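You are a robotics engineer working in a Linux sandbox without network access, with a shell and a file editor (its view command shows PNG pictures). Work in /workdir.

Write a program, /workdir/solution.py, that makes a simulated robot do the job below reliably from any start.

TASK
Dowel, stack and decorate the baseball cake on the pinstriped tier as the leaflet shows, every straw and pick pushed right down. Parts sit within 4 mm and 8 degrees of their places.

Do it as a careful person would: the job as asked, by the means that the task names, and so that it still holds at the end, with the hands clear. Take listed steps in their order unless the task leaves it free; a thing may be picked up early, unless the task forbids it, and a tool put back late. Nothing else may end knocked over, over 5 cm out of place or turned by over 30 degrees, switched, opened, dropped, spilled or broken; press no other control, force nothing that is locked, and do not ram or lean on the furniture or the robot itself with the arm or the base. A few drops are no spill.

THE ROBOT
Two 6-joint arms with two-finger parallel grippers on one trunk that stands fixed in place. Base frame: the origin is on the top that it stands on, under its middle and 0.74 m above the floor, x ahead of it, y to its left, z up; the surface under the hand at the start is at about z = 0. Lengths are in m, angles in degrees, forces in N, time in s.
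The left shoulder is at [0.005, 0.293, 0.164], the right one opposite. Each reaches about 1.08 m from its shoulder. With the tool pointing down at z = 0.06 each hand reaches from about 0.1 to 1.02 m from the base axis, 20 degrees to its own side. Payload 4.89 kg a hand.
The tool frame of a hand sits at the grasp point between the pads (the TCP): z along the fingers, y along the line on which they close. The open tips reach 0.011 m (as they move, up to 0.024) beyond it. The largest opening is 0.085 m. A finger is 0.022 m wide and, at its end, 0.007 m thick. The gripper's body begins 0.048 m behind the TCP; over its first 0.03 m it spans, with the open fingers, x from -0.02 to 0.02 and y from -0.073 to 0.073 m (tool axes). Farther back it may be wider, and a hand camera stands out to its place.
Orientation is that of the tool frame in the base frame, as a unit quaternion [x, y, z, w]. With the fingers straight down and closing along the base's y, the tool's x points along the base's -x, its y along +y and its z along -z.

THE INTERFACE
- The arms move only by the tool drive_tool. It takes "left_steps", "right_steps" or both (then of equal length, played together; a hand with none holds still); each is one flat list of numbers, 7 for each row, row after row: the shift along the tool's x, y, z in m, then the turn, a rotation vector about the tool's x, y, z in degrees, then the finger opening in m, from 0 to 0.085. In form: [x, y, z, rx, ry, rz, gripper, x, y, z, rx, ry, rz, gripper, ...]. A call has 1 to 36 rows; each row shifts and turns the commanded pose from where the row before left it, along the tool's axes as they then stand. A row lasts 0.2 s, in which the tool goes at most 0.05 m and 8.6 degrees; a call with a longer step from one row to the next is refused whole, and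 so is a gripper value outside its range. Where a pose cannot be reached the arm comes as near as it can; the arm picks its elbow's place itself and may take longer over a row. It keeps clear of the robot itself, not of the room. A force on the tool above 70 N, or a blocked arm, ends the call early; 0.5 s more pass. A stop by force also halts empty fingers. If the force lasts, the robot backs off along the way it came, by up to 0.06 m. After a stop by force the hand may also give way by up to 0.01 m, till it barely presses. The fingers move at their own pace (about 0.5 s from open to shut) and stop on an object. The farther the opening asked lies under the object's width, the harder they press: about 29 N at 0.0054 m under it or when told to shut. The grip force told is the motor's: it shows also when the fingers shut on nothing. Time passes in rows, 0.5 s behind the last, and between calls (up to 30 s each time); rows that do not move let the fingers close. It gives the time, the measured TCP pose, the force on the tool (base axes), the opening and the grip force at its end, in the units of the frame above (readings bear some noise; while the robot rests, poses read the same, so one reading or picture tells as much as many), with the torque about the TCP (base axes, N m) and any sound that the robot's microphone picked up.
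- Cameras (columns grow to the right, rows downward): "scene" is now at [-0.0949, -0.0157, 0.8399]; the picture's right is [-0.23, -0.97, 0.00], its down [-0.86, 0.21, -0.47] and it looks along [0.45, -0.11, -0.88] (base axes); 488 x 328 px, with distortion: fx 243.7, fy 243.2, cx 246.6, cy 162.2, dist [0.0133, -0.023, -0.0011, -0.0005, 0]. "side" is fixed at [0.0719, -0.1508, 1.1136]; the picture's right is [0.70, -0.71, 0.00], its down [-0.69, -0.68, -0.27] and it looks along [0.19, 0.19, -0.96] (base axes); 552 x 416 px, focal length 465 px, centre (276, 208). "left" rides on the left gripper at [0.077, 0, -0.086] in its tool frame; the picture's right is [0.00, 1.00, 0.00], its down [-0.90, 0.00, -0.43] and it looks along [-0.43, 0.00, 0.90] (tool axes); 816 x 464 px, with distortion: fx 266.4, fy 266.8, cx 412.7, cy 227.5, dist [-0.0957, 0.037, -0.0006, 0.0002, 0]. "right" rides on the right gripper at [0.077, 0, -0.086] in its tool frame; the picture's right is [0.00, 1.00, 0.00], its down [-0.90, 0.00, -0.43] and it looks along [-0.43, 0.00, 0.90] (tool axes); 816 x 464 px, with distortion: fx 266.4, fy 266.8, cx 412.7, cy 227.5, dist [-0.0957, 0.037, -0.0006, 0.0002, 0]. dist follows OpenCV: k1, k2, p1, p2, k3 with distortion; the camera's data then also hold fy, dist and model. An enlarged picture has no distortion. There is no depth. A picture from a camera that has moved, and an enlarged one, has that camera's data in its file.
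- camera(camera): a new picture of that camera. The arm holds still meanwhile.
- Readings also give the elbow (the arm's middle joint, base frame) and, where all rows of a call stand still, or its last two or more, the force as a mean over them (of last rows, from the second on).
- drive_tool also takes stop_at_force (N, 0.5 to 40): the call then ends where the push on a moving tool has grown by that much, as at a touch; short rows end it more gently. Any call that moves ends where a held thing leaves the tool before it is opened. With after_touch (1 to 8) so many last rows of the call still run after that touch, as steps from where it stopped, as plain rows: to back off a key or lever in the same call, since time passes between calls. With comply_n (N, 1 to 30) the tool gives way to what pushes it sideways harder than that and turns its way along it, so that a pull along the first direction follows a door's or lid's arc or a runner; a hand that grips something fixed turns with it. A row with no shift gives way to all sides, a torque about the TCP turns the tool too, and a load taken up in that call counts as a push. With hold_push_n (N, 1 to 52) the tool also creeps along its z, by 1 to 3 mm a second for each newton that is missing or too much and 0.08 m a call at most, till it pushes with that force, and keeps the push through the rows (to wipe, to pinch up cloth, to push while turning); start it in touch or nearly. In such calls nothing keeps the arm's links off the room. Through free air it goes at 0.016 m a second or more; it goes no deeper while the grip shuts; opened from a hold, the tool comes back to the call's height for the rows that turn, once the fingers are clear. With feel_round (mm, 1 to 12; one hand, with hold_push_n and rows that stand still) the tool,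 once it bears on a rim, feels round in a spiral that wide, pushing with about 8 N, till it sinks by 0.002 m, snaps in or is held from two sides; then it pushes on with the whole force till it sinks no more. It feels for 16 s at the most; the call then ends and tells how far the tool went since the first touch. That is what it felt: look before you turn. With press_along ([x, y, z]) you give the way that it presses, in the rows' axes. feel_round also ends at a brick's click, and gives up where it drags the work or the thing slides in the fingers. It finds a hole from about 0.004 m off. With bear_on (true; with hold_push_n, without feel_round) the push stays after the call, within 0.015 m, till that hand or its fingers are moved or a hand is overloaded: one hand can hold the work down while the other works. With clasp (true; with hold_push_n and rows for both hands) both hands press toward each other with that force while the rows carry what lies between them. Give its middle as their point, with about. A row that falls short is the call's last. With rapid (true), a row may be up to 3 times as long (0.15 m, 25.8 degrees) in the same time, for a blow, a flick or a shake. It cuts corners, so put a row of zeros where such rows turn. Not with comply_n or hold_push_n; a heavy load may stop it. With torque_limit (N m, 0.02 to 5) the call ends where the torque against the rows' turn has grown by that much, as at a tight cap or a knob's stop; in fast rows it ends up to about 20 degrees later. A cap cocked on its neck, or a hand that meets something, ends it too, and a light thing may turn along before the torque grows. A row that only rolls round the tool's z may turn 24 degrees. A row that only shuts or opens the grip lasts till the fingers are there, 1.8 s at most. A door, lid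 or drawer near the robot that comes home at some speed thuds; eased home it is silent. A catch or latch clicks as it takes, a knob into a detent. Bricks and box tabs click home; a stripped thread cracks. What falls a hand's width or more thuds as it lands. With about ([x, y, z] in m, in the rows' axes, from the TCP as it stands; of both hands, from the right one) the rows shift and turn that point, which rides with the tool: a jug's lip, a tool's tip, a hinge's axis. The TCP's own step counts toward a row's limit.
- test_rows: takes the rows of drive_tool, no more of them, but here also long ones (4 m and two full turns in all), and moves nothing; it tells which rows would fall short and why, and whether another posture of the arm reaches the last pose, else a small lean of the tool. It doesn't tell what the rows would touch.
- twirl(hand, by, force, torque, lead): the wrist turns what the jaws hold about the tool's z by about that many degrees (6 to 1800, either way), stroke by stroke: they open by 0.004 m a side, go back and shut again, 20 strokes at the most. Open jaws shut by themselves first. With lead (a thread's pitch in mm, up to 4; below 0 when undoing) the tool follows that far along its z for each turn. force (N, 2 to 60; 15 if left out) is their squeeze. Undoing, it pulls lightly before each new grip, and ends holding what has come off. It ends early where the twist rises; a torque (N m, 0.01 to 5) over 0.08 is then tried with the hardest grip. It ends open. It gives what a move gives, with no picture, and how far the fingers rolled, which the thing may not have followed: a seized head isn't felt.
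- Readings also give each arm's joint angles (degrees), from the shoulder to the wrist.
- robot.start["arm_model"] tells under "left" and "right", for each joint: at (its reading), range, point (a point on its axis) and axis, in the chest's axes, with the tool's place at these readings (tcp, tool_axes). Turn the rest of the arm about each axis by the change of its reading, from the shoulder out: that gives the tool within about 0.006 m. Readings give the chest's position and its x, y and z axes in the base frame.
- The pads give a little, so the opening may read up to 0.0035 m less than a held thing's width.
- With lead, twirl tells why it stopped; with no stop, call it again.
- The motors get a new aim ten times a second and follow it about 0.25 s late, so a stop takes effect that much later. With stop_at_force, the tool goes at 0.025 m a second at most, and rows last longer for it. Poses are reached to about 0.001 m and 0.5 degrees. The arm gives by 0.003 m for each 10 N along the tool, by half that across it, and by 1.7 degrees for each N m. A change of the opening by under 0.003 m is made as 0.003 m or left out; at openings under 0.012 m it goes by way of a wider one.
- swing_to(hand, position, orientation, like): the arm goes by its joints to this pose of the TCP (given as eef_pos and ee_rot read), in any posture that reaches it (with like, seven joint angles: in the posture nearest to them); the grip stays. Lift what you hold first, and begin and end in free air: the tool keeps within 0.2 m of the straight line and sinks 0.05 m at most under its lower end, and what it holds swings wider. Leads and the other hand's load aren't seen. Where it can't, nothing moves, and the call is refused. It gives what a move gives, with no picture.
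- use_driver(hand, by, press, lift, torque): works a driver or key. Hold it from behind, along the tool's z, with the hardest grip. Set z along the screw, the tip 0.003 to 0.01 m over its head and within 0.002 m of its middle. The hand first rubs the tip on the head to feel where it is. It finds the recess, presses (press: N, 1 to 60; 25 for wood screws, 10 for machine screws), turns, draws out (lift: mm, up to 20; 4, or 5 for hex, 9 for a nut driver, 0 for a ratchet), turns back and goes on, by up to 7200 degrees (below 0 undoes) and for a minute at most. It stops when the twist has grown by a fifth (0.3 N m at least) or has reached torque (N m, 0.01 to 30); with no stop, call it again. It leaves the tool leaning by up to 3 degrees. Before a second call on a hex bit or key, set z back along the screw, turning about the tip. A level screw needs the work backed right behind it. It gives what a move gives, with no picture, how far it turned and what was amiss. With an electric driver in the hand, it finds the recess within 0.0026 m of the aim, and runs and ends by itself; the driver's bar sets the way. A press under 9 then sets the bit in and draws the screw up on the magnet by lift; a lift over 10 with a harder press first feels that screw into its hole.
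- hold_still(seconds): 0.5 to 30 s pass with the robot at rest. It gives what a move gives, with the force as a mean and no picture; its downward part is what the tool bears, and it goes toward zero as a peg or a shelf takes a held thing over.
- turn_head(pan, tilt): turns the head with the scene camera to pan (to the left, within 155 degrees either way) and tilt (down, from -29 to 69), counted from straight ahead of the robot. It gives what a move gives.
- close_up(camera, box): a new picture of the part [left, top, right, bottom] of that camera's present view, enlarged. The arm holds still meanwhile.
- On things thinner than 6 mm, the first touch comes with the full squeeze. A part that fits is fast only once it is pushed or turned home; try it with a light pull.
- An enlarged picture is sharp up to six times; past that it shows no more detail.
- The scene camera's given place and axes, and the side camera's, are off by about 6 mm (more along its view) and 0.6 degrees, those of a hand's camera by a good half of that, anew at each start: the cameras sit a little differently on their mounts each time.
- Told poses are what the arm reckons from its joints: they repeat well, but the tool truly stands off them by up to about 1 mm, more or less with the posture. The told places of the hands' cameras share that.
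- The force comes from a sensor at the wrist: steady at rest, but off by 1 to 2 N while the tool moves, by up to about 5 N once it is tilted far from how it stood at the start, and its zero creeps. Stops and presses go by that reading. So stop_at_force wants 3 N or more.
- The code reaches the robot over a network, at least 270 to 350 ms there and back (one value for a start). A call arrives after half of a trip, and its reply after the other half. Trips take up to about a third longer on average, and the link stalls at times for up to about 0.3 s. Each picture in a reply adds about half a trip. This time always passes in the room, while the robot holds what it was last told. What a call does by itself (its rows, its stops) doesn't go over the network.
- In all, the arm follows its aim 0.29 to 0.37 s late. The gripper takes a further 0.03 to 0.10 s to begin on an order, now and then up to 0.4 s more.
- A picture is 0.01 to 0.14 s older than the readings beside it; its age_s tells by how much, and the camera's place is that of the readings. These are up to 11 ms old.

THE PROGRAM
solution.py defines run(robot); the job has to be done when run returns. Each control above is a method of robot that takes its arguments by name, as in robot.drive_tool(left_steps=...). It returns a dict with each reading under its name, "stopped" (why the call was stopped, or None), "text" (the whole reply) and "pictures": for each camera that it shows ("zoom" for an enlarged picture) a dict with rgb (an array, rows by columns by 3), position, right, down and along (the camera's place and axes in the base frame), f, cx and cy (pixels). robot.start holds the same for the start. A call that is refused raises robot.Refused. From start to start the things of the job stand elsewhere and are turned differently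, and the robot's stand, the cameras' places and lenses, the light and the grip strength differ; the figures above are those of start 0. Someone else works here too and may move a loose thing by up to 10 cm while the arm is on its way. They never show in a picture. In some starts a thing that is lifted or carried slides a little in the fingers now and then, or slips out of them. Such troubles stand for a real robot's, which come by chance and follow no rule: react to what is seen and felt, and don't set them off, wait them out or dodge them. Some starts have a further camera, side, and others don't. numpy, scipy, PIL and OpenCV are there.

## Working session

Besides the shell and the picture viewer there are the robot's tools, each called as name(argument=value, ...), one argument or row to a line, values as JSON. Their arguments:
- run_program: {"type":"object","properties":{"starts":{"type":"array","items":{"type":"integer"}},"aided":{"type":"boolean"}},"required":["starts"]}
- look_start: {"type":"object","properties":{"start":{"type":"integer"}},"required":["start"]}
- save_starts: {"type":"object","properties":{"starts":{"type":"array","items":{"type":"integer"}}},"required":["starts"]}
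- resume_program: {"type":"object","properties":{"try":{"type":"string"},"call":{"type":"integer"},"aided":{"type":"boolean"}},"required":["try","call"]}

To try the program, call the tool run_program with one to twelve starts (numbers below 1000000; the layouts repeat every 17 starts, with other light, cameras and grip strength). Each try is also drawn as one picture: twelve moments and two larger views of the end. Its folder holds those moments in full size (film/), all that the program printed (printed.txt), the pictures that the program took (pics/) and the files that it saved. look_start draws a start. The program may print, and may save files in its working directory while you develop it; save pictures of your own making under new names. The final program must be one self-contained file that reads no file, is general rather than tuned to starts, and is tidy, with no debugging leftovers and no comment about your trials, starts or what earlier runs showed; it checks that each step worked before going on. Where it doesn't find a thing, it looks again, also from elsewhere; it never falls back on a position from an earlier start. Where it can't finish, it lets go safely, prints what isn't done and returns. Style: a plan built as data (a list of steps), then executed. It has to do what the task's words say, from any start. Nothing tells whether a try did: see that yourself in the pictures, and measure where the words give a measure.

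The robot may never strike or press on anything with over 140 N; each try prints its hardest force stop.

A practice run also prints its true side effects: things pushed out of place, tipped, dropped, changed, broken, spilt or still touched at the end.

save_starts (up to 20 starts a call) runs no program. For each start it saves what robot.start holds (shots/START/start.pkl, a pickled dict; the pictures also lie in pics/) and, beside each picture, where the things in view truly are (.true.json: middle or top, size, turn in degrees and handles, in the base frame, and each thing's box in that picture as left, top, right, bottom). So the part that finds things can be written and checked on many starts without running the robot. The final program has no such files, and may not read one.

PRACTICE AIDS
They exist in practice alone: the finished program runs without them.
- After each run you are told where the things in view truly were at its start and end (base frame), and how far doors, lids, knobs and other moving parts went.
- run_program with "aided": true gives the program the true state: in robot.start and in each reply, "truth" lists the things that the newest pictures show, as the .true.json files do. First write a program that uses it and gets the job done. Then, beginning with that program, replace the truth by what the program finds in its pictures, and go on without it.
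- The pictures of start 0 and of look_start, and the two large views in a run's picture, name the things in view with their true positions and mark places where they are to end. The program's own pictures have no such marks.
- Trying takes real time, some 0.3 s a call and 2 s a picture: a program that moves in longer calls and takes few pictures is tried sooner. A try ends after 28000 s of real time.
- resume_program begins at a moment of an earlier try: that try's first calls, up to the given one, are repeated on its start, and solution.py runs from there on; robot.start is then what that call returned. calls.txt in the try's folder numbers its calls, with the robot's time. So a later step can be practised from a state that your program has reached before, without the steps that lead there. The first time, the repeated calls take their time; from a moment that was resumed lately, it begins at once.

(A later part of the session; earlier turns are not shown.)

```bash
cd /workdir; cat src/p6_survey.py src/p4_view.py
```

```text
# ---------------------------------------------------------------- the survey

LOOK = {'base': (0.27, 0.125), 'grass': (0.22, 0.075), 'ball': (0.2, 0.06), 'rack': (0.3, 0.16)}


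def glance(rig):
    """Wide pictures of the bench, for which the hands only rise and tilt."""
    views = [View(rig.lenses[hand.name], hand) for hand in rig.hands]
    moves = {}
    for hand in rig.hands:
        wrist = at_height(hand.position - Arm.TOOL * hand.axes[:, 2], 0.62)
        axes = fingers_down(180, np.clip(100 * (wrist[0] - 0.34), -20, 32))
        joints = hand.arm.solve(wrist + Arm.TOOL * axes[:, 2], axes)[0]
        if np.isfinite(joints).all():
            rows = hand.along([hand.joints, joints])
            moves[hand] = rows + rows[-1:] * 2
    if moves:
        rig.drive(moves)
    for hand in rig.hands:
        view = picture(hand)
        keepv(view, 'glance_' + hand.name)  # dev
        view.grey = hand.grey = view.measure_grey()
        views[rig.hands.index(hand)].grey = hand.grey
        views.append(view)
    return views


def candidates(rig, views, kind):
    """Likely places of a kind of thing in wide pictures, where nothing else is known to stand."""
    found = [match for view in views for match in
             hints(view, kind, np.array([0.38, view.origin[1], 0]), (0.3, 0.56), 3)]
    taken = [thing for thing in rig.things if thing.kind in TOPS]
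    taken += [thing for thing in rig.mistaken if thing.kind == kind]
    kept = []
    for _, thing in sorted(found, key=lambda match: -match[0]):
        if all(apart(thing.foot, other.foot) > 0.08 + 0.06 * (other.kind == 'base') for other in taken + kept):
            kept.append(thing)
    return kept


def add_findings(rig, views):
    """Adds what the pictures show of the things that are not known yet."""
    for kind in ('base', 'grass'):
        if not rig.all(kind):
            rig.things += candidates(rig, views, kind)[:1]
    wanted = [kinds for kinds in RACKS if not rig.all(kinds[0])]
    for rack in candidates(rig, views, 'rack') if wanted else []:
        for kinds in wanted:
            fit, sticks = max((read_rack([view], rack, kinds) for view in views), key=lambda read: read[0])
            if fit > 0.7 and not rig.all(kinds[0]):
                rig.things += [rack, *sticks]
    if not rig.all('ball'):
        rig.things += candidates(rig, views, 'ball')[:1]
    rig.wide_views += views
    bound_room(rig)
    find_wall(rig)


def bound_room(rig):
    """Counts the bench beyond the things of the job as taken."""
    room, points = rig.room, []
    for thing in rig.things:
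        points += [(x + r, y + r) for x, y, r, *_ in thing.posts() if thing.kind != 'ball']
    if points:
        far, left = np.max(points, axis=0)
        room.leaflet_foot, room.neighbour = far + 0.002, left + 0.025
        room.leaflet_end = min(thing.foot[1] for thing in rig.things if thing.kind in TOPS) + 0.08


def missing(rig):
    return [kind for kind in (*TOPS, RACKS[0][0], RACKS[1][0]) if not rig.all(kind)]


def other_viewpoints(rig, around):
    """Wide pictures from one place after another, the nearest first."""
    spots = [np.array([x, y, 0.05]) for x in (0.28, 0.48) for y in np.arange(-0.75, 0.4, 0.22)
             if rig.room.right_wall + 0.1 < y]
    for spot in sorted(spots, key=lambda spot: apart(spot, around)):
        try:
            hand = go_and_look(rig.hands, spot, 0.42, ignore=rig.things)
        except Trouble:
            continue
        yield picture(hand)


def find_wall(rig):
    start = min([rig.right.position[1] - 0.03] + [y - r for thing in rig.things for _, y, r, *_ in thing.posts()])
    gap = first_line(rig.wide_views, edge(np.array([0.2, start, 0]), np.array([0.45, start, 0]), 40),
                     np.array([0.0, -1.0, 0.0]), 0.45)
    rig.room.right_wall = start - (0.06 if gap is None else gap - 0.015)


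def find_leaflet(rig):
    """Moves the limits of the free bench out to the leaflet's foot and its right end."""
    room, base = rig.room, rig.the('base')
    hand = go_and_look(rig.hands, np.array([room.leaflet_foot + 0.03, base.foot[1], 0.03]), 0.4,
                       yaws=np.arange(150.0, 211, 10), ignore=rig.things)
    view = picture(hand)
    keepv(view, 'leaflet')  # dev
    start = np.array([room.leaflet_foot - 0.01, base.foot[1], 0])
    gap = first_line([view], edge(start, start + [0, 0.25, 0], 40), np.array([1.0, 0.0, 0.0]), 0.2)
    if gap is not None:
        room.leaflet_foot = start[0] + gap - 0.003
        start = np.array([start[0] + gap, base.foot[1] - 0.17, 0])
        gap = first_faint_line(view, start, start + [0.1, 0, 0.2], np.array([0.0, 1.0, 0.0]), 0.15)
        room.leaflet_end = start[1] + gap - 0.005


def calibrate(hand):
    """Finds how the hand's camera sits, from the base tier's holes as seen from three sides."""
    base, views = hand.rig.the('base'), []
    for yaw, distance, tilt in ((180, 0.33, 1), (60, 0.22, 19), (300, 0.22, 11)):
        with suppress(Trouble):
            go_and_look([hand], base.top, distance, yaw + np.arange(-40.0, 41, 10),
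                        sorted(LOOK_TILTS, key=lambda other: abs(other - tilt)))
            views.append(close_up(hand, base.top, 0.115))
            keepv(views[-1], 'cal_' + hand.name)  # dev
    mount = fit_mount(views, base)
    if mount is None:
        examine([hand], base)
        raise Trouble(f'the {hand.name} camera could not be checked against the base tier')
    hand.mount = mount
    note('mount', hand.name, (mount[:3] * 1000).round(1), np.degrees(mount[3:]).round(2))  # dev


def measure(rig, view, thing, reach):
    """The thing as a picture places it within `reach` of where it was, or None."""
    stacked = any(rider.kind in TOPS for rider in rig.riders(thing))
    score, seen = search(view, thing.kind, thing.foot, reach, stacked)[0]
    note('measure', thing.kind, round(score, 2), ((seen.foot - thing.foot)[:2] * 1000).round())  # dev
    if score < SURE[thing.kind]:
        return None
    seen.yaw = thing.yaw + wrap(seen.yaw - thing.yaw, YAW_SEARCH[thing.kind][0])
    if thing.kind == 'rack':
        return fit_rack(view, seen)
    seen = fit_tier(view, seen, filled=[turn('z', -thing.yaw) @ (rider.foot - thing.foot) for rider in rig.things
                                        if rider.on is thing and (stacked or 'straw' not in rider.kind)])
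    if seen and thing.kind == 'ball':
        seen.yaw = fit_ball_yaw(view, seen)
    return seen


def relocate(rig, thing, hand):
    """Looks for a thing that is not where it was: from here, then from elsewhere."""
    views = itertools.chain([picture(hand)], other_viewpoints(rig, thing.foot))
    stacked = any(rider.kind in TOPS for rider in rig.riders(thing))
    others = [other for other in rig.things if other is not thing and other.on is None]
    for view in itertools.islice(views, 6):
        keepv(view, 'relocate')  # dev
        for _, seen in hints(view, thing.kind, thing.foot, 0.2, 2, stacked):
            if all(apart(seen.foot, other.foot) > 0.08 for other in others):
                seen.yaw = thing.yaw + wrap(seen.yaw - thing.yaw, YAW_SEARCH[thing.kind][0])
                rig.shift(thing, seen)
                return
    raise Trouble(f'the {thing.kind} cannot be found again')


def reread_rack(rig, view, rack):
    """Corrects where the rack's sticks stand and face, for the kinds that a close picture shows clearly."""
    sticks = rig.riders(rack)
    read = read_rack([view], rack, [stick.kind for stick in sticks])[1]
    unclear = {seen.kind for seen in read if likeness([view], seen) < 0.6}
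    note('unclear', unclear)  # dev
    for stick, seen in zip(sticks, read):
        if stick.kind not in unclear:
            stick.foot, stick.yaw = seen.foot, seen.yaw


def examine(hands, thing):
    """Takes a close look at a tier or a rack and notes where it stands."""
    rig, (distance, margin) = hands[0].rig, LOOK[thing.kind]
    for _ in range(3):
        hand = go_and_look(hands, thing.top, distance, ignore=[thing, *rig.riders(thing)])
        view = close_up(hand, thing.top, margin)
        keepv(view, 'examine_' + thing.kind)  # dev
        seen = measure(rig, view, thing, 0.025)
        if seen:
            rig.shift(thing, seen)
            if thing.kind == 'rack':
                reread_rack(rig, view, thing)
            return
        relocate(rig, thing, hand)
    raise Trouble(f'the {thing.kind} cannot be made out')


def find_the_rest(rig):
    """Looks from one place after another till nothing is missing."""
    views = other_viewpoints(rig, at_height((0.4, rig.room.right_wall + 0.2), 0))
    while missing(rig):
        view = next(views, None)
        if view is None:
            rig.mistaken.clear()
            raise Trouble('not found: ' + ', '.join(missing(rig)))
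        keepv(view, 'elsewhere')  # dev
        add_findings(rig, [view])
    note('found', *['%s %s %d' % (t.kind, t.foot[:2].round(3), t.yaw) for t in rig.things if t.kind in TOPS])  # dev


def find_things(rig):
    add_findings(rig, glance(rig))
    find_the_rest(rig)


def check_cameras(rig):
    for hand in rig.hands:
        calibrate(hand)


def measure_things(rig):
    """Takes a close look at each thing; what does not bear it is looked for elsewhere."""
    find_the_rest(rig)
    for thing in sorted((t for t in rig.things if t.kind in TOPS), key=lambda t: t.foot[1]):
        try:
            examine(rig.hands, thing)
        except OutOfReach:
            continue
        except Trouble:
            rig.mistaken.append(thing)
            rig.things = [other for other in rig.things if thing not in (other, other.on)]
            raise
    bound_room(rig)
    find_leaflet(rig)
    note('measured', *['%s %s %.1f' % (t.kind, t.foot[:2].round(4), t.yaw) for t in rig.things if t.kind in TOPS], rig.room)  # dev


# ---------------------------------------------------------------- cameras

CAMERA_AXES = np.array([[0.0, 1.0, 0.0], [-0.902, 0.0, -0.432], [-0.432, 0.0, 0.902]])
CLEAR_RAY = np.array([-np.sin(np.radians(10)), 0.0, np.cos(np.radians(10))])
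TONES = np.array([[1 / 3, 1 / 3, 1 / 3], [1, 0, -1], [-0.5, 1, -0.5]], np.float32)
LIGHT, WARM, GREEN = range(3)
LOOK_TILTS = (10, 20, 0, 30, -10, 42, -22)


class View:
    """A hand camera's picture, with its geometry corrected by what is known of the mount."""

    def __init__(self, picture, hand):
        self.rgb = np.ascontiguousarray(picture['rgb'])
        self.focus = np.array([picture['f'], picture.get('fy', picture['f'])], float)
        self.middle = np.array([picture['cx'], picture['cy']], float)
        self.lens = np.array(picture.get('dist', np.zeros(5)), float)
        self.told = (np.array(picture['position'], float),
                     np.array([picture['right'], picture['down'], picture['along']], float))
        self.tcp, self.name = hand.position, hand.name  # dev
        self.tool, self.grey = hand.axes, hand.grey
        self.remount(hand.mount)

    @cached_property
    def _logs(self):
        return np.log(cv2.GaussianBlur(self.rgb.astype(np.float32), (0, 0), 0.7) + 10) @ TONES.T

    def measure_grey(self):
        """The tones of the bench, from a wide picture's part that is clear of the fingers."""
        return np.median(self._logs[:len(self.rgb) * 5 // 9], axis=(0, 1))

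    @cached_property
    def tones(self):
        """Brightness, warmth and greenness, as log ratios to the bench's grey."""
        return self._logs - self.grey

    def slopes(self, blur):
        """How the tones change to the right and downward, over one blur width."""
        smooth = cv2.GaussianBlur(self.tones * np.float32([1, 1, 1.5]), (0, 0), blur)
        return [slope * blur for slope in np.gradient(smooth, axis=(1, 0))]

    def remount(self, mount):
        """Applies a shift (m) and a turn (rad) of the camera, both in the tool's axes."""
        self.origin = self.told[0] + self.tool @ mount[:3]
        self.axes = self.told[1] @ Rotation.from_rotvec(self.tool @ mount[3:]).as_matrix().T

    def project(self, points):
        local = (np.asarray(points, float) - self.origin) @ self.axes.T
        flat = local[..., :2] / np.maximum(local[..., 2:], 1e-3)
        square = np.minimum((flat ** 2).sum(-1, keepdims=True), 4.0)
        return self.middle + self.focus * flat * (1 + self.lens[0] * square + self.lens[1] * square ** 2)

    def rays(self, pixels):
        bent = flat = (np.asarray(pixels, float) - self.middle) / self.focus
        for _ in range(8):
            square = (flat ** 2).sum(-1, keepdims=True)
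            flat = bent / (1 + self.lens[0] * square + self.lens[1] * square ** 2)
        return flat @ self.axes[:2] + self.axes[2]

    def on_level(self, pixels, z):
        rays = self.rays(pixels)
        return self.origin + rays * (z - self.origin[2]) / rays[..., 2:]

    def pixel_size(self, point):
        return float((point - self.origin) @ self.axes[2] / self.focus[0])

    def holds(self, points, border=2):
        pixels = self.project(points)
        return ((pixels >= border) & (pixels < np.array(self.rgb.shape[1::-1]) - border)).all(-1)

    def clear_of_fingers(self, points):
        local = (points - self.origin) @ self.tool
        return local[..., 0] > -0.66 * local[..., 2]

    def sample(self, image, points):
        """The values of an image of this view where the points appear."""
        pixels = self.project(points).astype(np.float32)
        flat = pixels.reshape(-1, 2)
        table = np.resize(flat, (len(flat) // 1000 + 1, 1000, 2))
        values = cv2.remap(image, table, None, cv2.INTER_LINEAR, borderMode=cv2.BORDER_REPLICATE)
        return values.reshape(-1, *image.shape[2:])[:len(flat)].reshape(*pixels.shape[:-1], *image.shape[2:])


def picture(hand):
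    return View(hand.rig.call('camera', camera=hand.name)['pictures'][hand.name], hand)


def close_up(hand, points, margin):
    """An enlarged picture that holds the points and `margin` metres around them."""
    lens = hand.rig.lenses[hand.name]
    axes = CAMERA_AXES @ hand.axes.T
    wide = View(dict(lens, position=hand.position + hand.axes @ CAMERA,
                     right=axes[0], down=axes[1], along=axes[2]), hand)
    points = np.atleast_2d(points)
    pixels, pad = wide.project(points), margin / wide.pixel_size(points.mean(0))
    low, high = pixels.min(0) - pad, pixels.max(0) + pad
    size = np.array(wide.rgb.shape[1::-1], float)
    box = size * np.clip(((high - low) / size).max(), 1 / 6, 1)
    corner = np.clip((low + high - box) / 2, 0, size - box)
    return zoom(hand, [*corner, *(corner + box)])


def zoom(hand, box):
    reply = hand.rig.call('close_up', camera=hand.name, box=[int(round(v)) for v in box])
    return View(reply['pictures']['zoom'], hand)


def viewpoint(hand, target, distance, yaws, tilts, ignore, partner):
    """The cheapest posture that has the target in the part of the picture clear of the fingers."""
    best = (np.inf, None)
    for rank, tilt in enumerate(tilts):
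        if best[0] <= rank:
            break
        offset = -fingers_down(0, tilt) @ (CAMERA + distance * CLEAR_RAY)
        visit = Visit(target + offset[2] * UP, 0.0, hand.opening, [target], aside=offset[0], unseen=ignore)
        axes = np.array([fingers_down(yaw, tilt) for yaw in yaws])
        joints = visit.postures(hand.arm, axes)[:, 0]
        cost = visit.costs(hand, axes, partner) + rank + np.nan_to_num(abs(joints - hand.joints)).max(1) / 100
        if cost.min() < best[0]:
            best = (cost.min(), joints[cost.argmin()])
    return best


def go_and_look(hands, target, distance, yaws=ROUND_YAWS, tilts=LOOK_TILTS, ignore=()):
    """Takes one of the hands to where its camera sees the target, if need be from farther; gives that hand."""
    for distance in distance * np.array([1, 1.5, 2.2]):
        options = [(*viewpoint(hand, target, distance, yaws, tilts, ignore, False), hand) for hand in hands]
        for cost, joints, hand in sorted(options, key=lambda o: o[0] + 6 * o[2].arm.distance(target)):
            if np.isfinite(cost):
                hand.partner.make_way(np.linspace(hand.joints, joints, 8))
                cost, joints = viewpoint(hand, target, distance, yaws, tilts, ignore, True)
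            if np.isfinite(cost) and hand.way_to(joints, partner=False)[0] is not None:
                hand.travel(joints)
                return hand
    raise OutOfReach('no camera can get there')
```

```bash
cd /workdir; cat src/p1_arm.py
```

```text
import itertools
from contextlib import suppress
from dataclasses import astuple, dataclass, field, replace
from functools import cached_property

import cv2
import numpy as np
from scipy.ndimage import maximum_filter1d
from scipy.optimize import least_squares, linear_sum_assignment
from scipy.signal import find_peaks
from scipy.spatial.transform import Rotation

UP = np.array([0.0, 0.0, 1.0])


class Trouble(Exception):
    """A step did not work out."""


class OutOfReach(Trouble):
    """No arm has a free posture for it."""


# ---------------------------------------------------------------- geometry

def wrap(degrees, period=360.0):
    return (degrees + period / 2) % period - period / 2


def heading(vector):
    return float(np.degrees(np.arctan2(vector[1], vector[0])))


def toward(degrees):
    return np.array([np.cos(np.radians(degrees)), np.sin(np.radians(degrees)), 0.0])


def unit(vector):
    return vector / np.linalg.norm(vector, axis=-1, keepdims=True)


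def at_height(point, z):
    return np.array([point[0], point[1], z])


def apart(a, b):
    """Distance as seen from above."""
    return float(np.hypot(a[0] - b[0], a[1] - b[1]))


def turn(axis, degrees):
    return Rotation.from_euler(axis, degrees, degrees=True).as_matrix()


def fingers_down(yaw, tilt=0.0):
    """Tool axes with the camera on the side `yaw`; `tilt` raises the camera over the fingers."""
    return turn('z', yaw) @ np.diag([1.0, -1.0, -1.0]) @ turn('y', tilt)


# ---------------------------------------------------------------- the arms

CAMERA = np.array([0.077, 0.0, -0.086])
HOUSING, UPPER_ARM, FOREARM, GRIPPER, LOAD = range(5)
LEAST_GAP = np.array([-0.001, 0.002, 0.002, 0.002, 0.002])


def finger_reach(opening):
    """How far the finger tips stand beyond the TCP."""
    return 0.024 - 0.013 * (opening / 0.085) ** 3


def gripper_balls(opening):
    """Balls (x, y, z, radius) that cover the gripper, in the tool frame."""
    tip, half = finger_reach(opening), opening / 2
    balls = [(0, 0, -0.065, 0.02), (-0.042, 0, -0.122, 0.02), (0.055, 0, -0.12, 0.022)]
    for side in (1, -1):
        balls += [(0, side * (half + 0.004), tip - 0.009, 0.011),
                  (0, side * (half + 0.005), tip - 0.026, 0.012),
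                  (0, side * (half + 0.014), tip - 0.045, 0.018),
                  (0, side * (half / 2 + 0.035), -0.048, 0.019),
                  (0, side * 0.055, -0.073, 0.02), (0, side * 0.027, -0.068, 0.021),
                  (0.02, side * 0.02, -0.103, 0.02), (-0.02, side * 0.02, -0.103, 0.02),
                  (-0.046, side * 0.008, -0.096, 0.016), (0.083, side * 0.009, -0.103, 0.022)]
    return np.array(balls)


class Arm:
    """Kinematics of one six-joint arm; the left one is the mirror image of the right."""

    SHOULDER = np.array([0.06, -0.42, 0.164])
    UPPER, FORE, SIDE, WRIST, TOOL = 0.425, 0.392, 0.134, 0.1, 0.242
    LOW = np.array([-165.0, -90.0, 10.0, -60.0, 15.0, -173.0])
    HIGH = np.array([165.0, 105.0, 159.0, 265.0, 165.0, 173.0])

    def __init__(self, name):
        self.name = name
        self.mirror = np.array([1.0, 1.0 if name == 'right' else -1.0, 1.0])

    @staticmethod
    def _plane(q1):
        zero = np.zeros_like(q1)
        return (np.stack([np.cos(q1), np.sin(q1), zero], -1),
                np.stack([-np.sin(q1), np.cos(q1), zero], -1))

    @staticmethod
    def _lean(out, angle):
        return np.sin(angle)[:, None] * out + np.cos(angle)[:, None] * UP

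    def solve(self, positions, axes):
        """Joint angles for tool poses; NaN where a pose is out of reach."""
        positions = np.atleast_2d(positions) * self.mirror
        axes = np.broadcast_to(axes, (len(positions), 3, 3))
        x, z = axes[:, :, 0] * self.mirror, axes[:, :, 2] * self.mirror
        wrist = positions - self.TOOL * z - self.SHOULDER
        radius = np.hypot(wrist[:, 0], wrist[:, 1])
        with np.errstate(invalid='ignore', divide='ignore'):
            q1 = np.arctan2(wrist[:, 1], wrist[:, 0]) - np.arcsin(self.SIDE / radius)
            out, side = self._plane(q1)
            q5 = np.arccos((z * side).sum(1))
            pitch = np.arctan2(-(z * out).sum(1), -z[:, 2])
            offset = self._lean(out, pitch + np.pi / 2)
            joint = wrist - self.WRIST * offset
            u, v = (joint * out).sum(1), joint[:, 2]
            q3 = np.arccos((u * u + v * v - self.UPPER ** 2 - self.FORE ** 2)
                           / (2 * self.UPPER * self.FORE))
            q2 = np.arctan2(u, v) - np.arctan2(self.FORE * np.sin(q3),
                                               self.UPPER + self.FORE * np.cos(q3))
            q6 = np.arctan2((x * np.cross(offset, z)).sum(1), -(x * offset).sum(1))
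            q = np.degrees(np.stack([q1, q2, q3, q2 + q3 - pitch, q5, q6], 1))
            q[~(((q >= self.LOW) & (q <= self.HIGH)).all(1) & (radius > 0.185))] = np.nan
        return q

    def _chain(self, joints):
        """The links as (from, to, radius, group), and the tool pose, for the right arm."""
        q1, q2, q3, q4, q5, q6 = np.radians(np.atleast_2d(joints)).T
        out, side = self._plane(q1)
        elbow = self.SHOULDER + self.UPPER * self._lean(out, q2)
        joint = elbow + self.FORE * self._lean(out, q2 + q3)
        offset = self._lean(out, q2 + q3 - q4 + np.pi / 2)
        wrist = joint + self.SIDE * side + self.WRIST * offset
        z = (np.sin(q5)[:, None] * self._lean(out, q2 + q3 - q4 + np.pi)
             + np.cos(q5)[:, None] * side)
        x = np.sin(q6)[:, None] * np.cross(offset, z) - np.cos(q6)[:, None] * offset
        root, top = self.SHOULDER + 0.138 * side, elbow + 0.138 * side
        links = [(self.SHOULDER + 0.05 * side, root, 0.06, 2, HOUSING),
                 (root, root, 0.083, 1, HOUSING),
                 (0.85 * root + 0.15 * top, top, 0.08, 7, UPPER_ARM),
                 (elbow + 0.007 * side, joint + 0.007 * side, 0.06, 9, FOREARM),
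                 (joint - 0.01 * side, joint + self.SIDE * side, 0.052, 4, FOREARM),
                 (wrist - 0.11 * offset, wrist + 0.005 * offset, 0.05, 4, FOREARM),
                 (wrist - 0.02 * z, wrist + 0.122 * z, 0.044, 5, GRIPPER)]
        return links, wrist + self.TOOL * z, x, z

    def poses(self, joints):
        _, tcp, x, z = self._chain(joints)
        x, z = x * self.mirror, z * self.mirror
        return tcp * self.mirror, np.stack([x, np.cross(z, x), z], -1)

    def body(self, joints, opening, load=None):
        """Balls that cover the arm and its load: centres for each posture, radii, groups."""
        links = self._chain(joints)[0]
        tcp, axes = self.poses(joints)
        centres, radii, groups = [], [], []
        for start, end, radius, count, group in links:
            share = np.linspace(0, 1, count)[:, None]
            centres.append((start[:, None] * (1 - share) + end[:, None] * share) * self.mirror)
            radii += [radius] * count
            groups += [group] * count
        for balls, group in ((gripper_balls(opening), GRIPPER), (load, LOAD)):
            if balls is not None:
                centres.append(tcp[:, None] + balls[:, :3] @ axes.transpose(0, 2, 1))
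                radii += list(balls[:, 3])
                groups += [group] * len(balls)
        return np.concatenate(centres, 1), np.array(radii), np.array(groups)

    def distance(self, point):
        return apart(point, self.SHOULDER * self.mirror)

    def column(self):
        """The fixed column under the shoulder, as a post."""
        x, y, z = self.SHOULDER * self.mirror
        return post((x, y), 0.066, z + 0.07)


# ---------------------------------------------------------------- the room

def post(centre, radius, top, foot=0.0, rounding=0.0):
    """An upright cylinder with rounded edges."""
    return (centre[0], centre[1], radius, foot, top, rounding)


def gap_to_posts(points, posts):
    if not len(posts):
        return np.full(points.shape[:-1], np.inf)
    x, y, radius, foot, top, rounding = np.array(posts, np.float32).T
    points = points.astype(np.float32)[..., None]
    across = np.hypot(points[..., 0, :] - x, points[..., 1, :] - y) - radius + rounding
    along = np.maximum(points[..., 2, :] - top, foot - points[..., 2, :]) + rounding
    gap = (np.hypot(np.maximum(across, 0), np.maximum(along, 0))
           + np.minimum(np.maximum(across, along), 0) - rounding)
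    return gap.min(-1)


def gap_between(centres, radii, others, other_radii):
    """For each ball of each posture, the gap to the nearest of the other balls."""
    squares = ((centres ** 2).sum(-1)[..., None] + (others ** 2).sum(-1)[..., None, :]
               - 2 * centres @ np.swapaxes(others, -1, -2))
    return (np.sqrt(np.maximum(squares, 0)) - other_radii).min(-1) - radii


MAST = [post((0.0, 0.0), 0.055, 0.1), post((-0.03, 0.0), 0.028, 0.25), post((-0.055, 0.0), 0.032, 0.5),
        post((-0.09, 0.0), 0.035, 0.75), post((-0.1, 0.0), 0.12, 1.0, foot=0.72)]


@dataclass
class Room:
    """The fixed surroundings, as limits beyond which the bench is not known to be free."""
    right_wall: float = -9.0
    leaflet_foot: float = 0.55
    leaflet_end: float = -9.0
    neighbour: float = 9.0

    def gap(self, points):
        x, y, z = np.moveaxis(points, -1, 0)
        leaflet = np.maximum.reduce([0.89 * (self.leaflet_foot + 0.5 * z - x), z - 0.27,
                                     self.leaflet_end - y])
        tray = np.maximum.reduce([self.neighbour - y, 0.7 * (self.neighbour - y + z - 0.025),
                                  z - 0.085, 0.2 - x])
        kit = np.maximum.reduce([self.neighbour + 0.15 - y, z - 0.2, 0.22 - x])
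        back_wall = min(self.leaflet_foot, 0.55) + 0.21
        return np.minimum.reduce([z, y - self.right_wall, back_wall - x, leaflet, tray, kit])


def densely(path):
    """Postures close together along a path."""
    return np.concatenate([np.linspace(a, b, int(abs(b - a)[:5].max() / 1.5 + abs(b - a)[5] / 8) + 2)
                           for a, b in zip(path, path[1:])])


@dataclass
class Space:
    """Everything that one arm has to keep clear of."""
    arm: Arm
    room: Room
    posts: list
    other: tuple = None

    def gaps(self, joints, opening, load=None):
        """The smallest gap of each group of links in each posture; some count for less."""
        joints = np.atleast_2d(joints)
        gaps = np.full((len(joints), LOAD + 1), -1.0)
        valid = np.flatnonzero(np.isfinite(joints).all(1))
        for chunk in np.array_split(valid, len(valid) // 300 + 1):
            if len(chunk):
                gaps[chunk] = self._gaps(*self.arm.body(joints[chunk], opening, load))
        return gaps

    def _gaps(self, centres, radii, groups):
        gap = np.minimum(self.room.gap(centres), gap_to_posts(centres, self.posts + MAST)) - radii
        gap[:, groups == HOUSING] *= 2
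        if self.other is not None:
            gap = np.minimum(gap, 0.6 * gap_between(centres, radii, *self.other) + 0.004)
        hand, trunk = groups >= GRIPPER, groups <= UPPER_ARM
        own = np.minimum(
            gap_between(centres[:, hand], radii[hand], centres[:, trunk], radii[trunk]),
            gap_to_posts(centres[:, hand], [self.arm.column()]) - radii[hand])
        gap[:, hand] = np.minimum(gap[:, hand], 0.7 * own + 0.004)
        return np.stack([gap[:, groups == g].min(1, initial=1.0) for g in range(LOAD + 1)], 1)

    def shoulder_gap(self, start, goals):
        """The smallest gap that the shoulder passes when the first joint turns to each goal."""
        turns = np.arange(-180, 181)
        centres, radii, groups = self.arm.body([(start + t, 0, 90, 90, 90, 0) for t in turns], 0.0)
        housing = groups == HOUSING
        gap = 2 * (gap_to_posts(centres[:, housing], self.posts) - radii[housing]).min(1)
        passed = np.r_[np.minimum.accumulate(gap[180::-1])[:0:-1], np.minimum.accumulate(gap[180:])]
        passed = np.where(passed > gap[180] - 0.002, gap, passed)
        return np.interp(np.nan_to_num(goals) - start, turns, passed)

    def route(self, start, goal, opening, load=None):
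        """A short list of postures with free straight joint moves between, and its spare room."""
        ends = self.gaps([start, goal], opening, load).min(0)
        wanted = np.minimum(ends - 0.002, [0.015, 0.015, 0.02, 0.025, 0.02])
        legs = {}

        def leg(a, b):
            key = (a.tobytes(), b.tobytes())
            if key not in legs:
                legs[key] = self.gaps(densely([a, b]), opening, load).min(0)
            return legs[key]

        best, best_slack = None, -np.inf
        for path in self._paths(start, goal):
            gaps = np.min([leg(a, b) for a, b in zip(path, path[1:])], axis=0)
            slack = (gaps - wanted)[1:].min() + 0.2 * min(gaps[HOUSING] - wanted[HOUSING], 0)
            if slack > best_slack and (gaps >= np.minimum(wanted, LEAST_GAP)).all():
                best, best_slack = path, slack
                if slack >= 0:
                    break
        return best, best_slack

    def _paths(self, start, goal):
        """Ways to try, the shortest first: direct, raised at either end, turning separately."""
        paths = []
        for a, b in itertools.product([start] + self._above(start), [goal] + self._above(goal)):
            for middle in ([], [np.r_[b[0], a[1:]]], [np.r_[a[0], b[1:]]], [np.r_[a[:5], b[5]]],
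                           [np.r_[b[:5], a[5]]]):
                path = [start, a, *middle, b, goal]
                paths.append([q for i, q in enumerate(path) if i == 0 or q is not path[i - 1]])
        return sorted(paths, key=lambda p: sum(abs(b - a).max() + 5 for a, b in zip(p, p[1:])))

    def _above(self, joints):
        """Postures with the tool higher up than in this one, also drawn in or pushed out."""
        (tcp,), (axes,) = self.arm.poses(joints)
        out = unit(at_height(tcp - self.arm.SHOULDER * self.arm.mirror, 0))
        places = [tcp + rise * UP + shift * out for rise, shift in
                  ((0.06, 0), (0.14, 0), (0.25, 0), (0.1, -0.08), (0.2, -0.2), (0.15, 0.12))]
        return [q for q in self.arm.solve(places, axes) if np.isfinite(q).all()]
```

```bash
cd /workdir; ls runs/053_start58 | tr '\n' ' '; echo; grep -n -A25 "== ball" runs/053_start58/log.txt | head -70; cat runs/053_start58/printed.txt | cut -c1-400
```

```text
001_glance_left.pkl 002_glance_right.pkl 003_cal_left.pkl 004_cal_left.pkl 005_cal_left.pkl 006_cal_right.pkl 007_cal_right.pkl 008_cal_right.pkl 009_examine_ball.pkl 010_examine_rack.pkl 011_examine_base.pkl 012_examine_rack.pkl 013_examine_grass.pkl 014_leaflet.pkl 015_pre_long_straw.pkl 016_aim_long_straw.pkl 017_aim_long_straw.pkl 018_after_long_straw.pkl 019_pre_long_straw.pkl 020_aim_long_straw.pkl 021_aim_long_straw.pkl 022_after_long_straw.pkl 023_pre_long_straw.pkl 024_aim_long_straw.pkl 025_aim_long_straw.pkl 026_after_long_straw.pkl 027_pre_long_straw.pkl 028_aim_long_straw.pkl 029_aim_long_straw.pkl 030_after_long_straw.pkl 031_pre_rod.pkl 032_aim_rod.pkl 033_aim_rod.pkl 034_after_rod.pkl 035_examine_grass.pkl 036_clasp.pkl 037_clasp.pkl 038_held_grass.pkl 039_held_grass.pkl 040_held_grass.pkl 041_examine_grass.pkl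 042_pre_short_straw.pkl 043_aim_short_straw.pkl 044_aim_short_straw.pkl 045_after_short_straw.pkl 046_pre_short_straw.pkl 047_aim_short_straw.pkl 048_aim_short_straw.pkl 049_after_short_straw.pkl 050_pre_short_straw.pkl 051_aim_short_straw.pkl 052_aim_short_straw.pkl 053_after_short_straw.pkl 054_examine_ball.pkl 055_rod_top.pkl 056_pre_ball.pkl 057_pre_ball.pkl 058_examine_base.pkl 059_examine_ball.pkl 060_relocate.pkl 061_relocate.pkl 062_relocate.pkl 063_relocate.pkl 064_relocate.pkl 065_relocate.pkl 066_examine_ball.pkl 067_relocate.pkl 068_relocate.pkl 069_relocate.pkl 070_relocate.pkl 071_relocate.pkl 072_relocate.pkl 073_examine_base.pkl 074_examine_ball.pkl 075_relocate.pkl 076_relocate.pkl 077_relocate.pkl 078_relocate.pkl 079_relocate.pkl 080_relocate.pkl 081_examine_ball.pkl 082_relocate.pkl 083_relocate.pkl 084_relocate.pkl 085_relocate.pkl 086_relocate.pkl 087_relocate.pkl 088_examine_base.pkl 089_examine_ball.pkl 090_relocate.pkl 091_relocate.pkl 092_relocate.pkl 093_relocate.pkl 094_relocate.pkl 095_relocate.pkl 096_examine_ball.pkl 097_relocate.pkl 098_relocate.pkl 099_relocate.pkl 100_relocate.pkl 101_relocate.pkl 102_relocate.pkl 103_examine_base.pkl 104_examine_ball.pkl 105_relocate.pkl 106_relocate.pkl 107_relocate.pkl 108_relocate.pkl 109_relocate.pkl 110_relocate.pkl 111_examine_ball.pkl 112_relocate.pkl 113_relocate.pkl 114_relocate.pkl 115_relocate.pkl 116_relocate.pkl 117_relocate.pkl 118_examine_base.pkl 119_examine_ball.pkl 120_relocate.pkl 121_relocate.pkl 122_relocate.pkl 123_relocate.pkl 124_relocate.pkl 125_relocate.pkl 126_examine_ball.pkl 127_relocate.pkl 128_relocate.pkl 129_relocate.pkl 130_relocate.pkl 131_relocate.pkl 132_relocate.pkl 133_examine_base.pkl 134_examine_ball.pkl 135_relocate.pkl 136_relocate.pkl 137_relocate.pkl 138_relocate.pkl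 139_relocate.pkl 140_relocate.pkl 141_examine_ball.pkl 142_relocate.pkl 143_relocate.pkl 144_relocate.pkl 145_relocate.pkl 146_relocate.pkl 147_relocate.pkl 148_examine_base.pkl 149_examine_ball.pkl 150_relocate.pkl 151_relocate.pkl 152_relocate.pkl 153_relocate.pkl 154_relocate.pkl 155_relocate.pkl 156_examine_ball.pkl 157_relocate.pkl 158_relocate.pkl 159_relocate.pkl 160_relocate.pkl 161_relocate.pkl 162_relocate.pkl calls.txt film film.png log.txt pics printed.txt solution.py w_checking_the_cameras.world w_finding_the_parts.world w_grass_tier.world w_long_straw_1.world w_long_straw_2.world w_long_straw_3.world w_long_straw_4.world w_measuring_the_parts.world w_rod.world w_short_straw_1.world w_short_straw_2.world w_short_straw_3.world 
144: 543 == ball
145- 554 measure ball 0.97 [0. 0.]
146- 554 stance right 0.0 0
147- 565 rod 0.66 [2.  0.2 0. ]
148- 569 ball [0.1 0.  0. ]
149- 574 ball [0.1 0.  0. ]
150- 593 pinch [ -0.2   0.6 -26.6] 0.0804 16.7
151- 604 TROUBLE the ball has slipped out
152: 604 == ball
153- 611 measure base 0.99 [0. 0.]
154- 616 measure ball 0.01 [-20.  -4.]
155- 645 measure ball 0.0 [-24.  24.]
156- 665 TROUBLE the ball cannot be found again
157: 665 == ball
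158- 669 measure base 0.99 [0. 0.]
159- 674 measure ball 0.0 [-24.  24.]
160- 700 measure ball 0.0 [-24.  24.]
161- 721 TROUBLE the ball cannot be found again
162: 721 == ball
163- 724 measure base 0.99 [0. 0.]
164- 729 measure ball 0.0 [-24.  24.]
165- 755 measure ball 0.0 [-24.   6.]
166- 775 TROUBLE the ball cannot be found again
167: 775 == ball
168- 779 measure base 0.99 [0. 0.]
169- 784 measure ball 0.0 [-24. -12.]
170- 810 measure ball 0.0 [-24.   4.]
171- 830 TROUBLE the ball cannot be found again
172: 830 == ball
173- 834 measure base 0.99 [0. 0.]
174- 839 measure ball 0.0 [-24.   4.]
175- 865 measure ball 0.0 [-8.  0.]
176- 886 TROUBLE the ball cannot be found again
177: 886 == ball
178- 890 measure base 0.99 [0. 0.]
179- 894 measure ball 0.0 [-24.  24.]
180- 920 measure ball 0.0 [-24.  -8.]
181- 941 TROUBLE the ball cannot be found again
182: 941 == ball
183- 944 measure base 0.99 [0. 0.]
184- 949 measure ball 0.0 [-24.  24.]
185- 974 measure ball 0.0 [-24.  24.]
186- 994 TROUBLE the ball cannot be found again
ball: the ball has slipped out
the ball cannot be found again
ball: the ball cannot be found again
the ball cannot be found again
ball: the ball cannot be found again
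the ball cannot be found again
ball: the ball cannot be found again
the ball cannot be found again
ball: the ball cannot be found again
the ball cannot be found again
ball: the ball cannot be found again
the ball cannot be found again
ball: the ball cannot be found again
the ball cannot be found again
ball: the ball cannot be found again
not done: ball, candle 1, candle 2, candle 3, candle 4, candle 5, red pennant, yellow pennant, star
```

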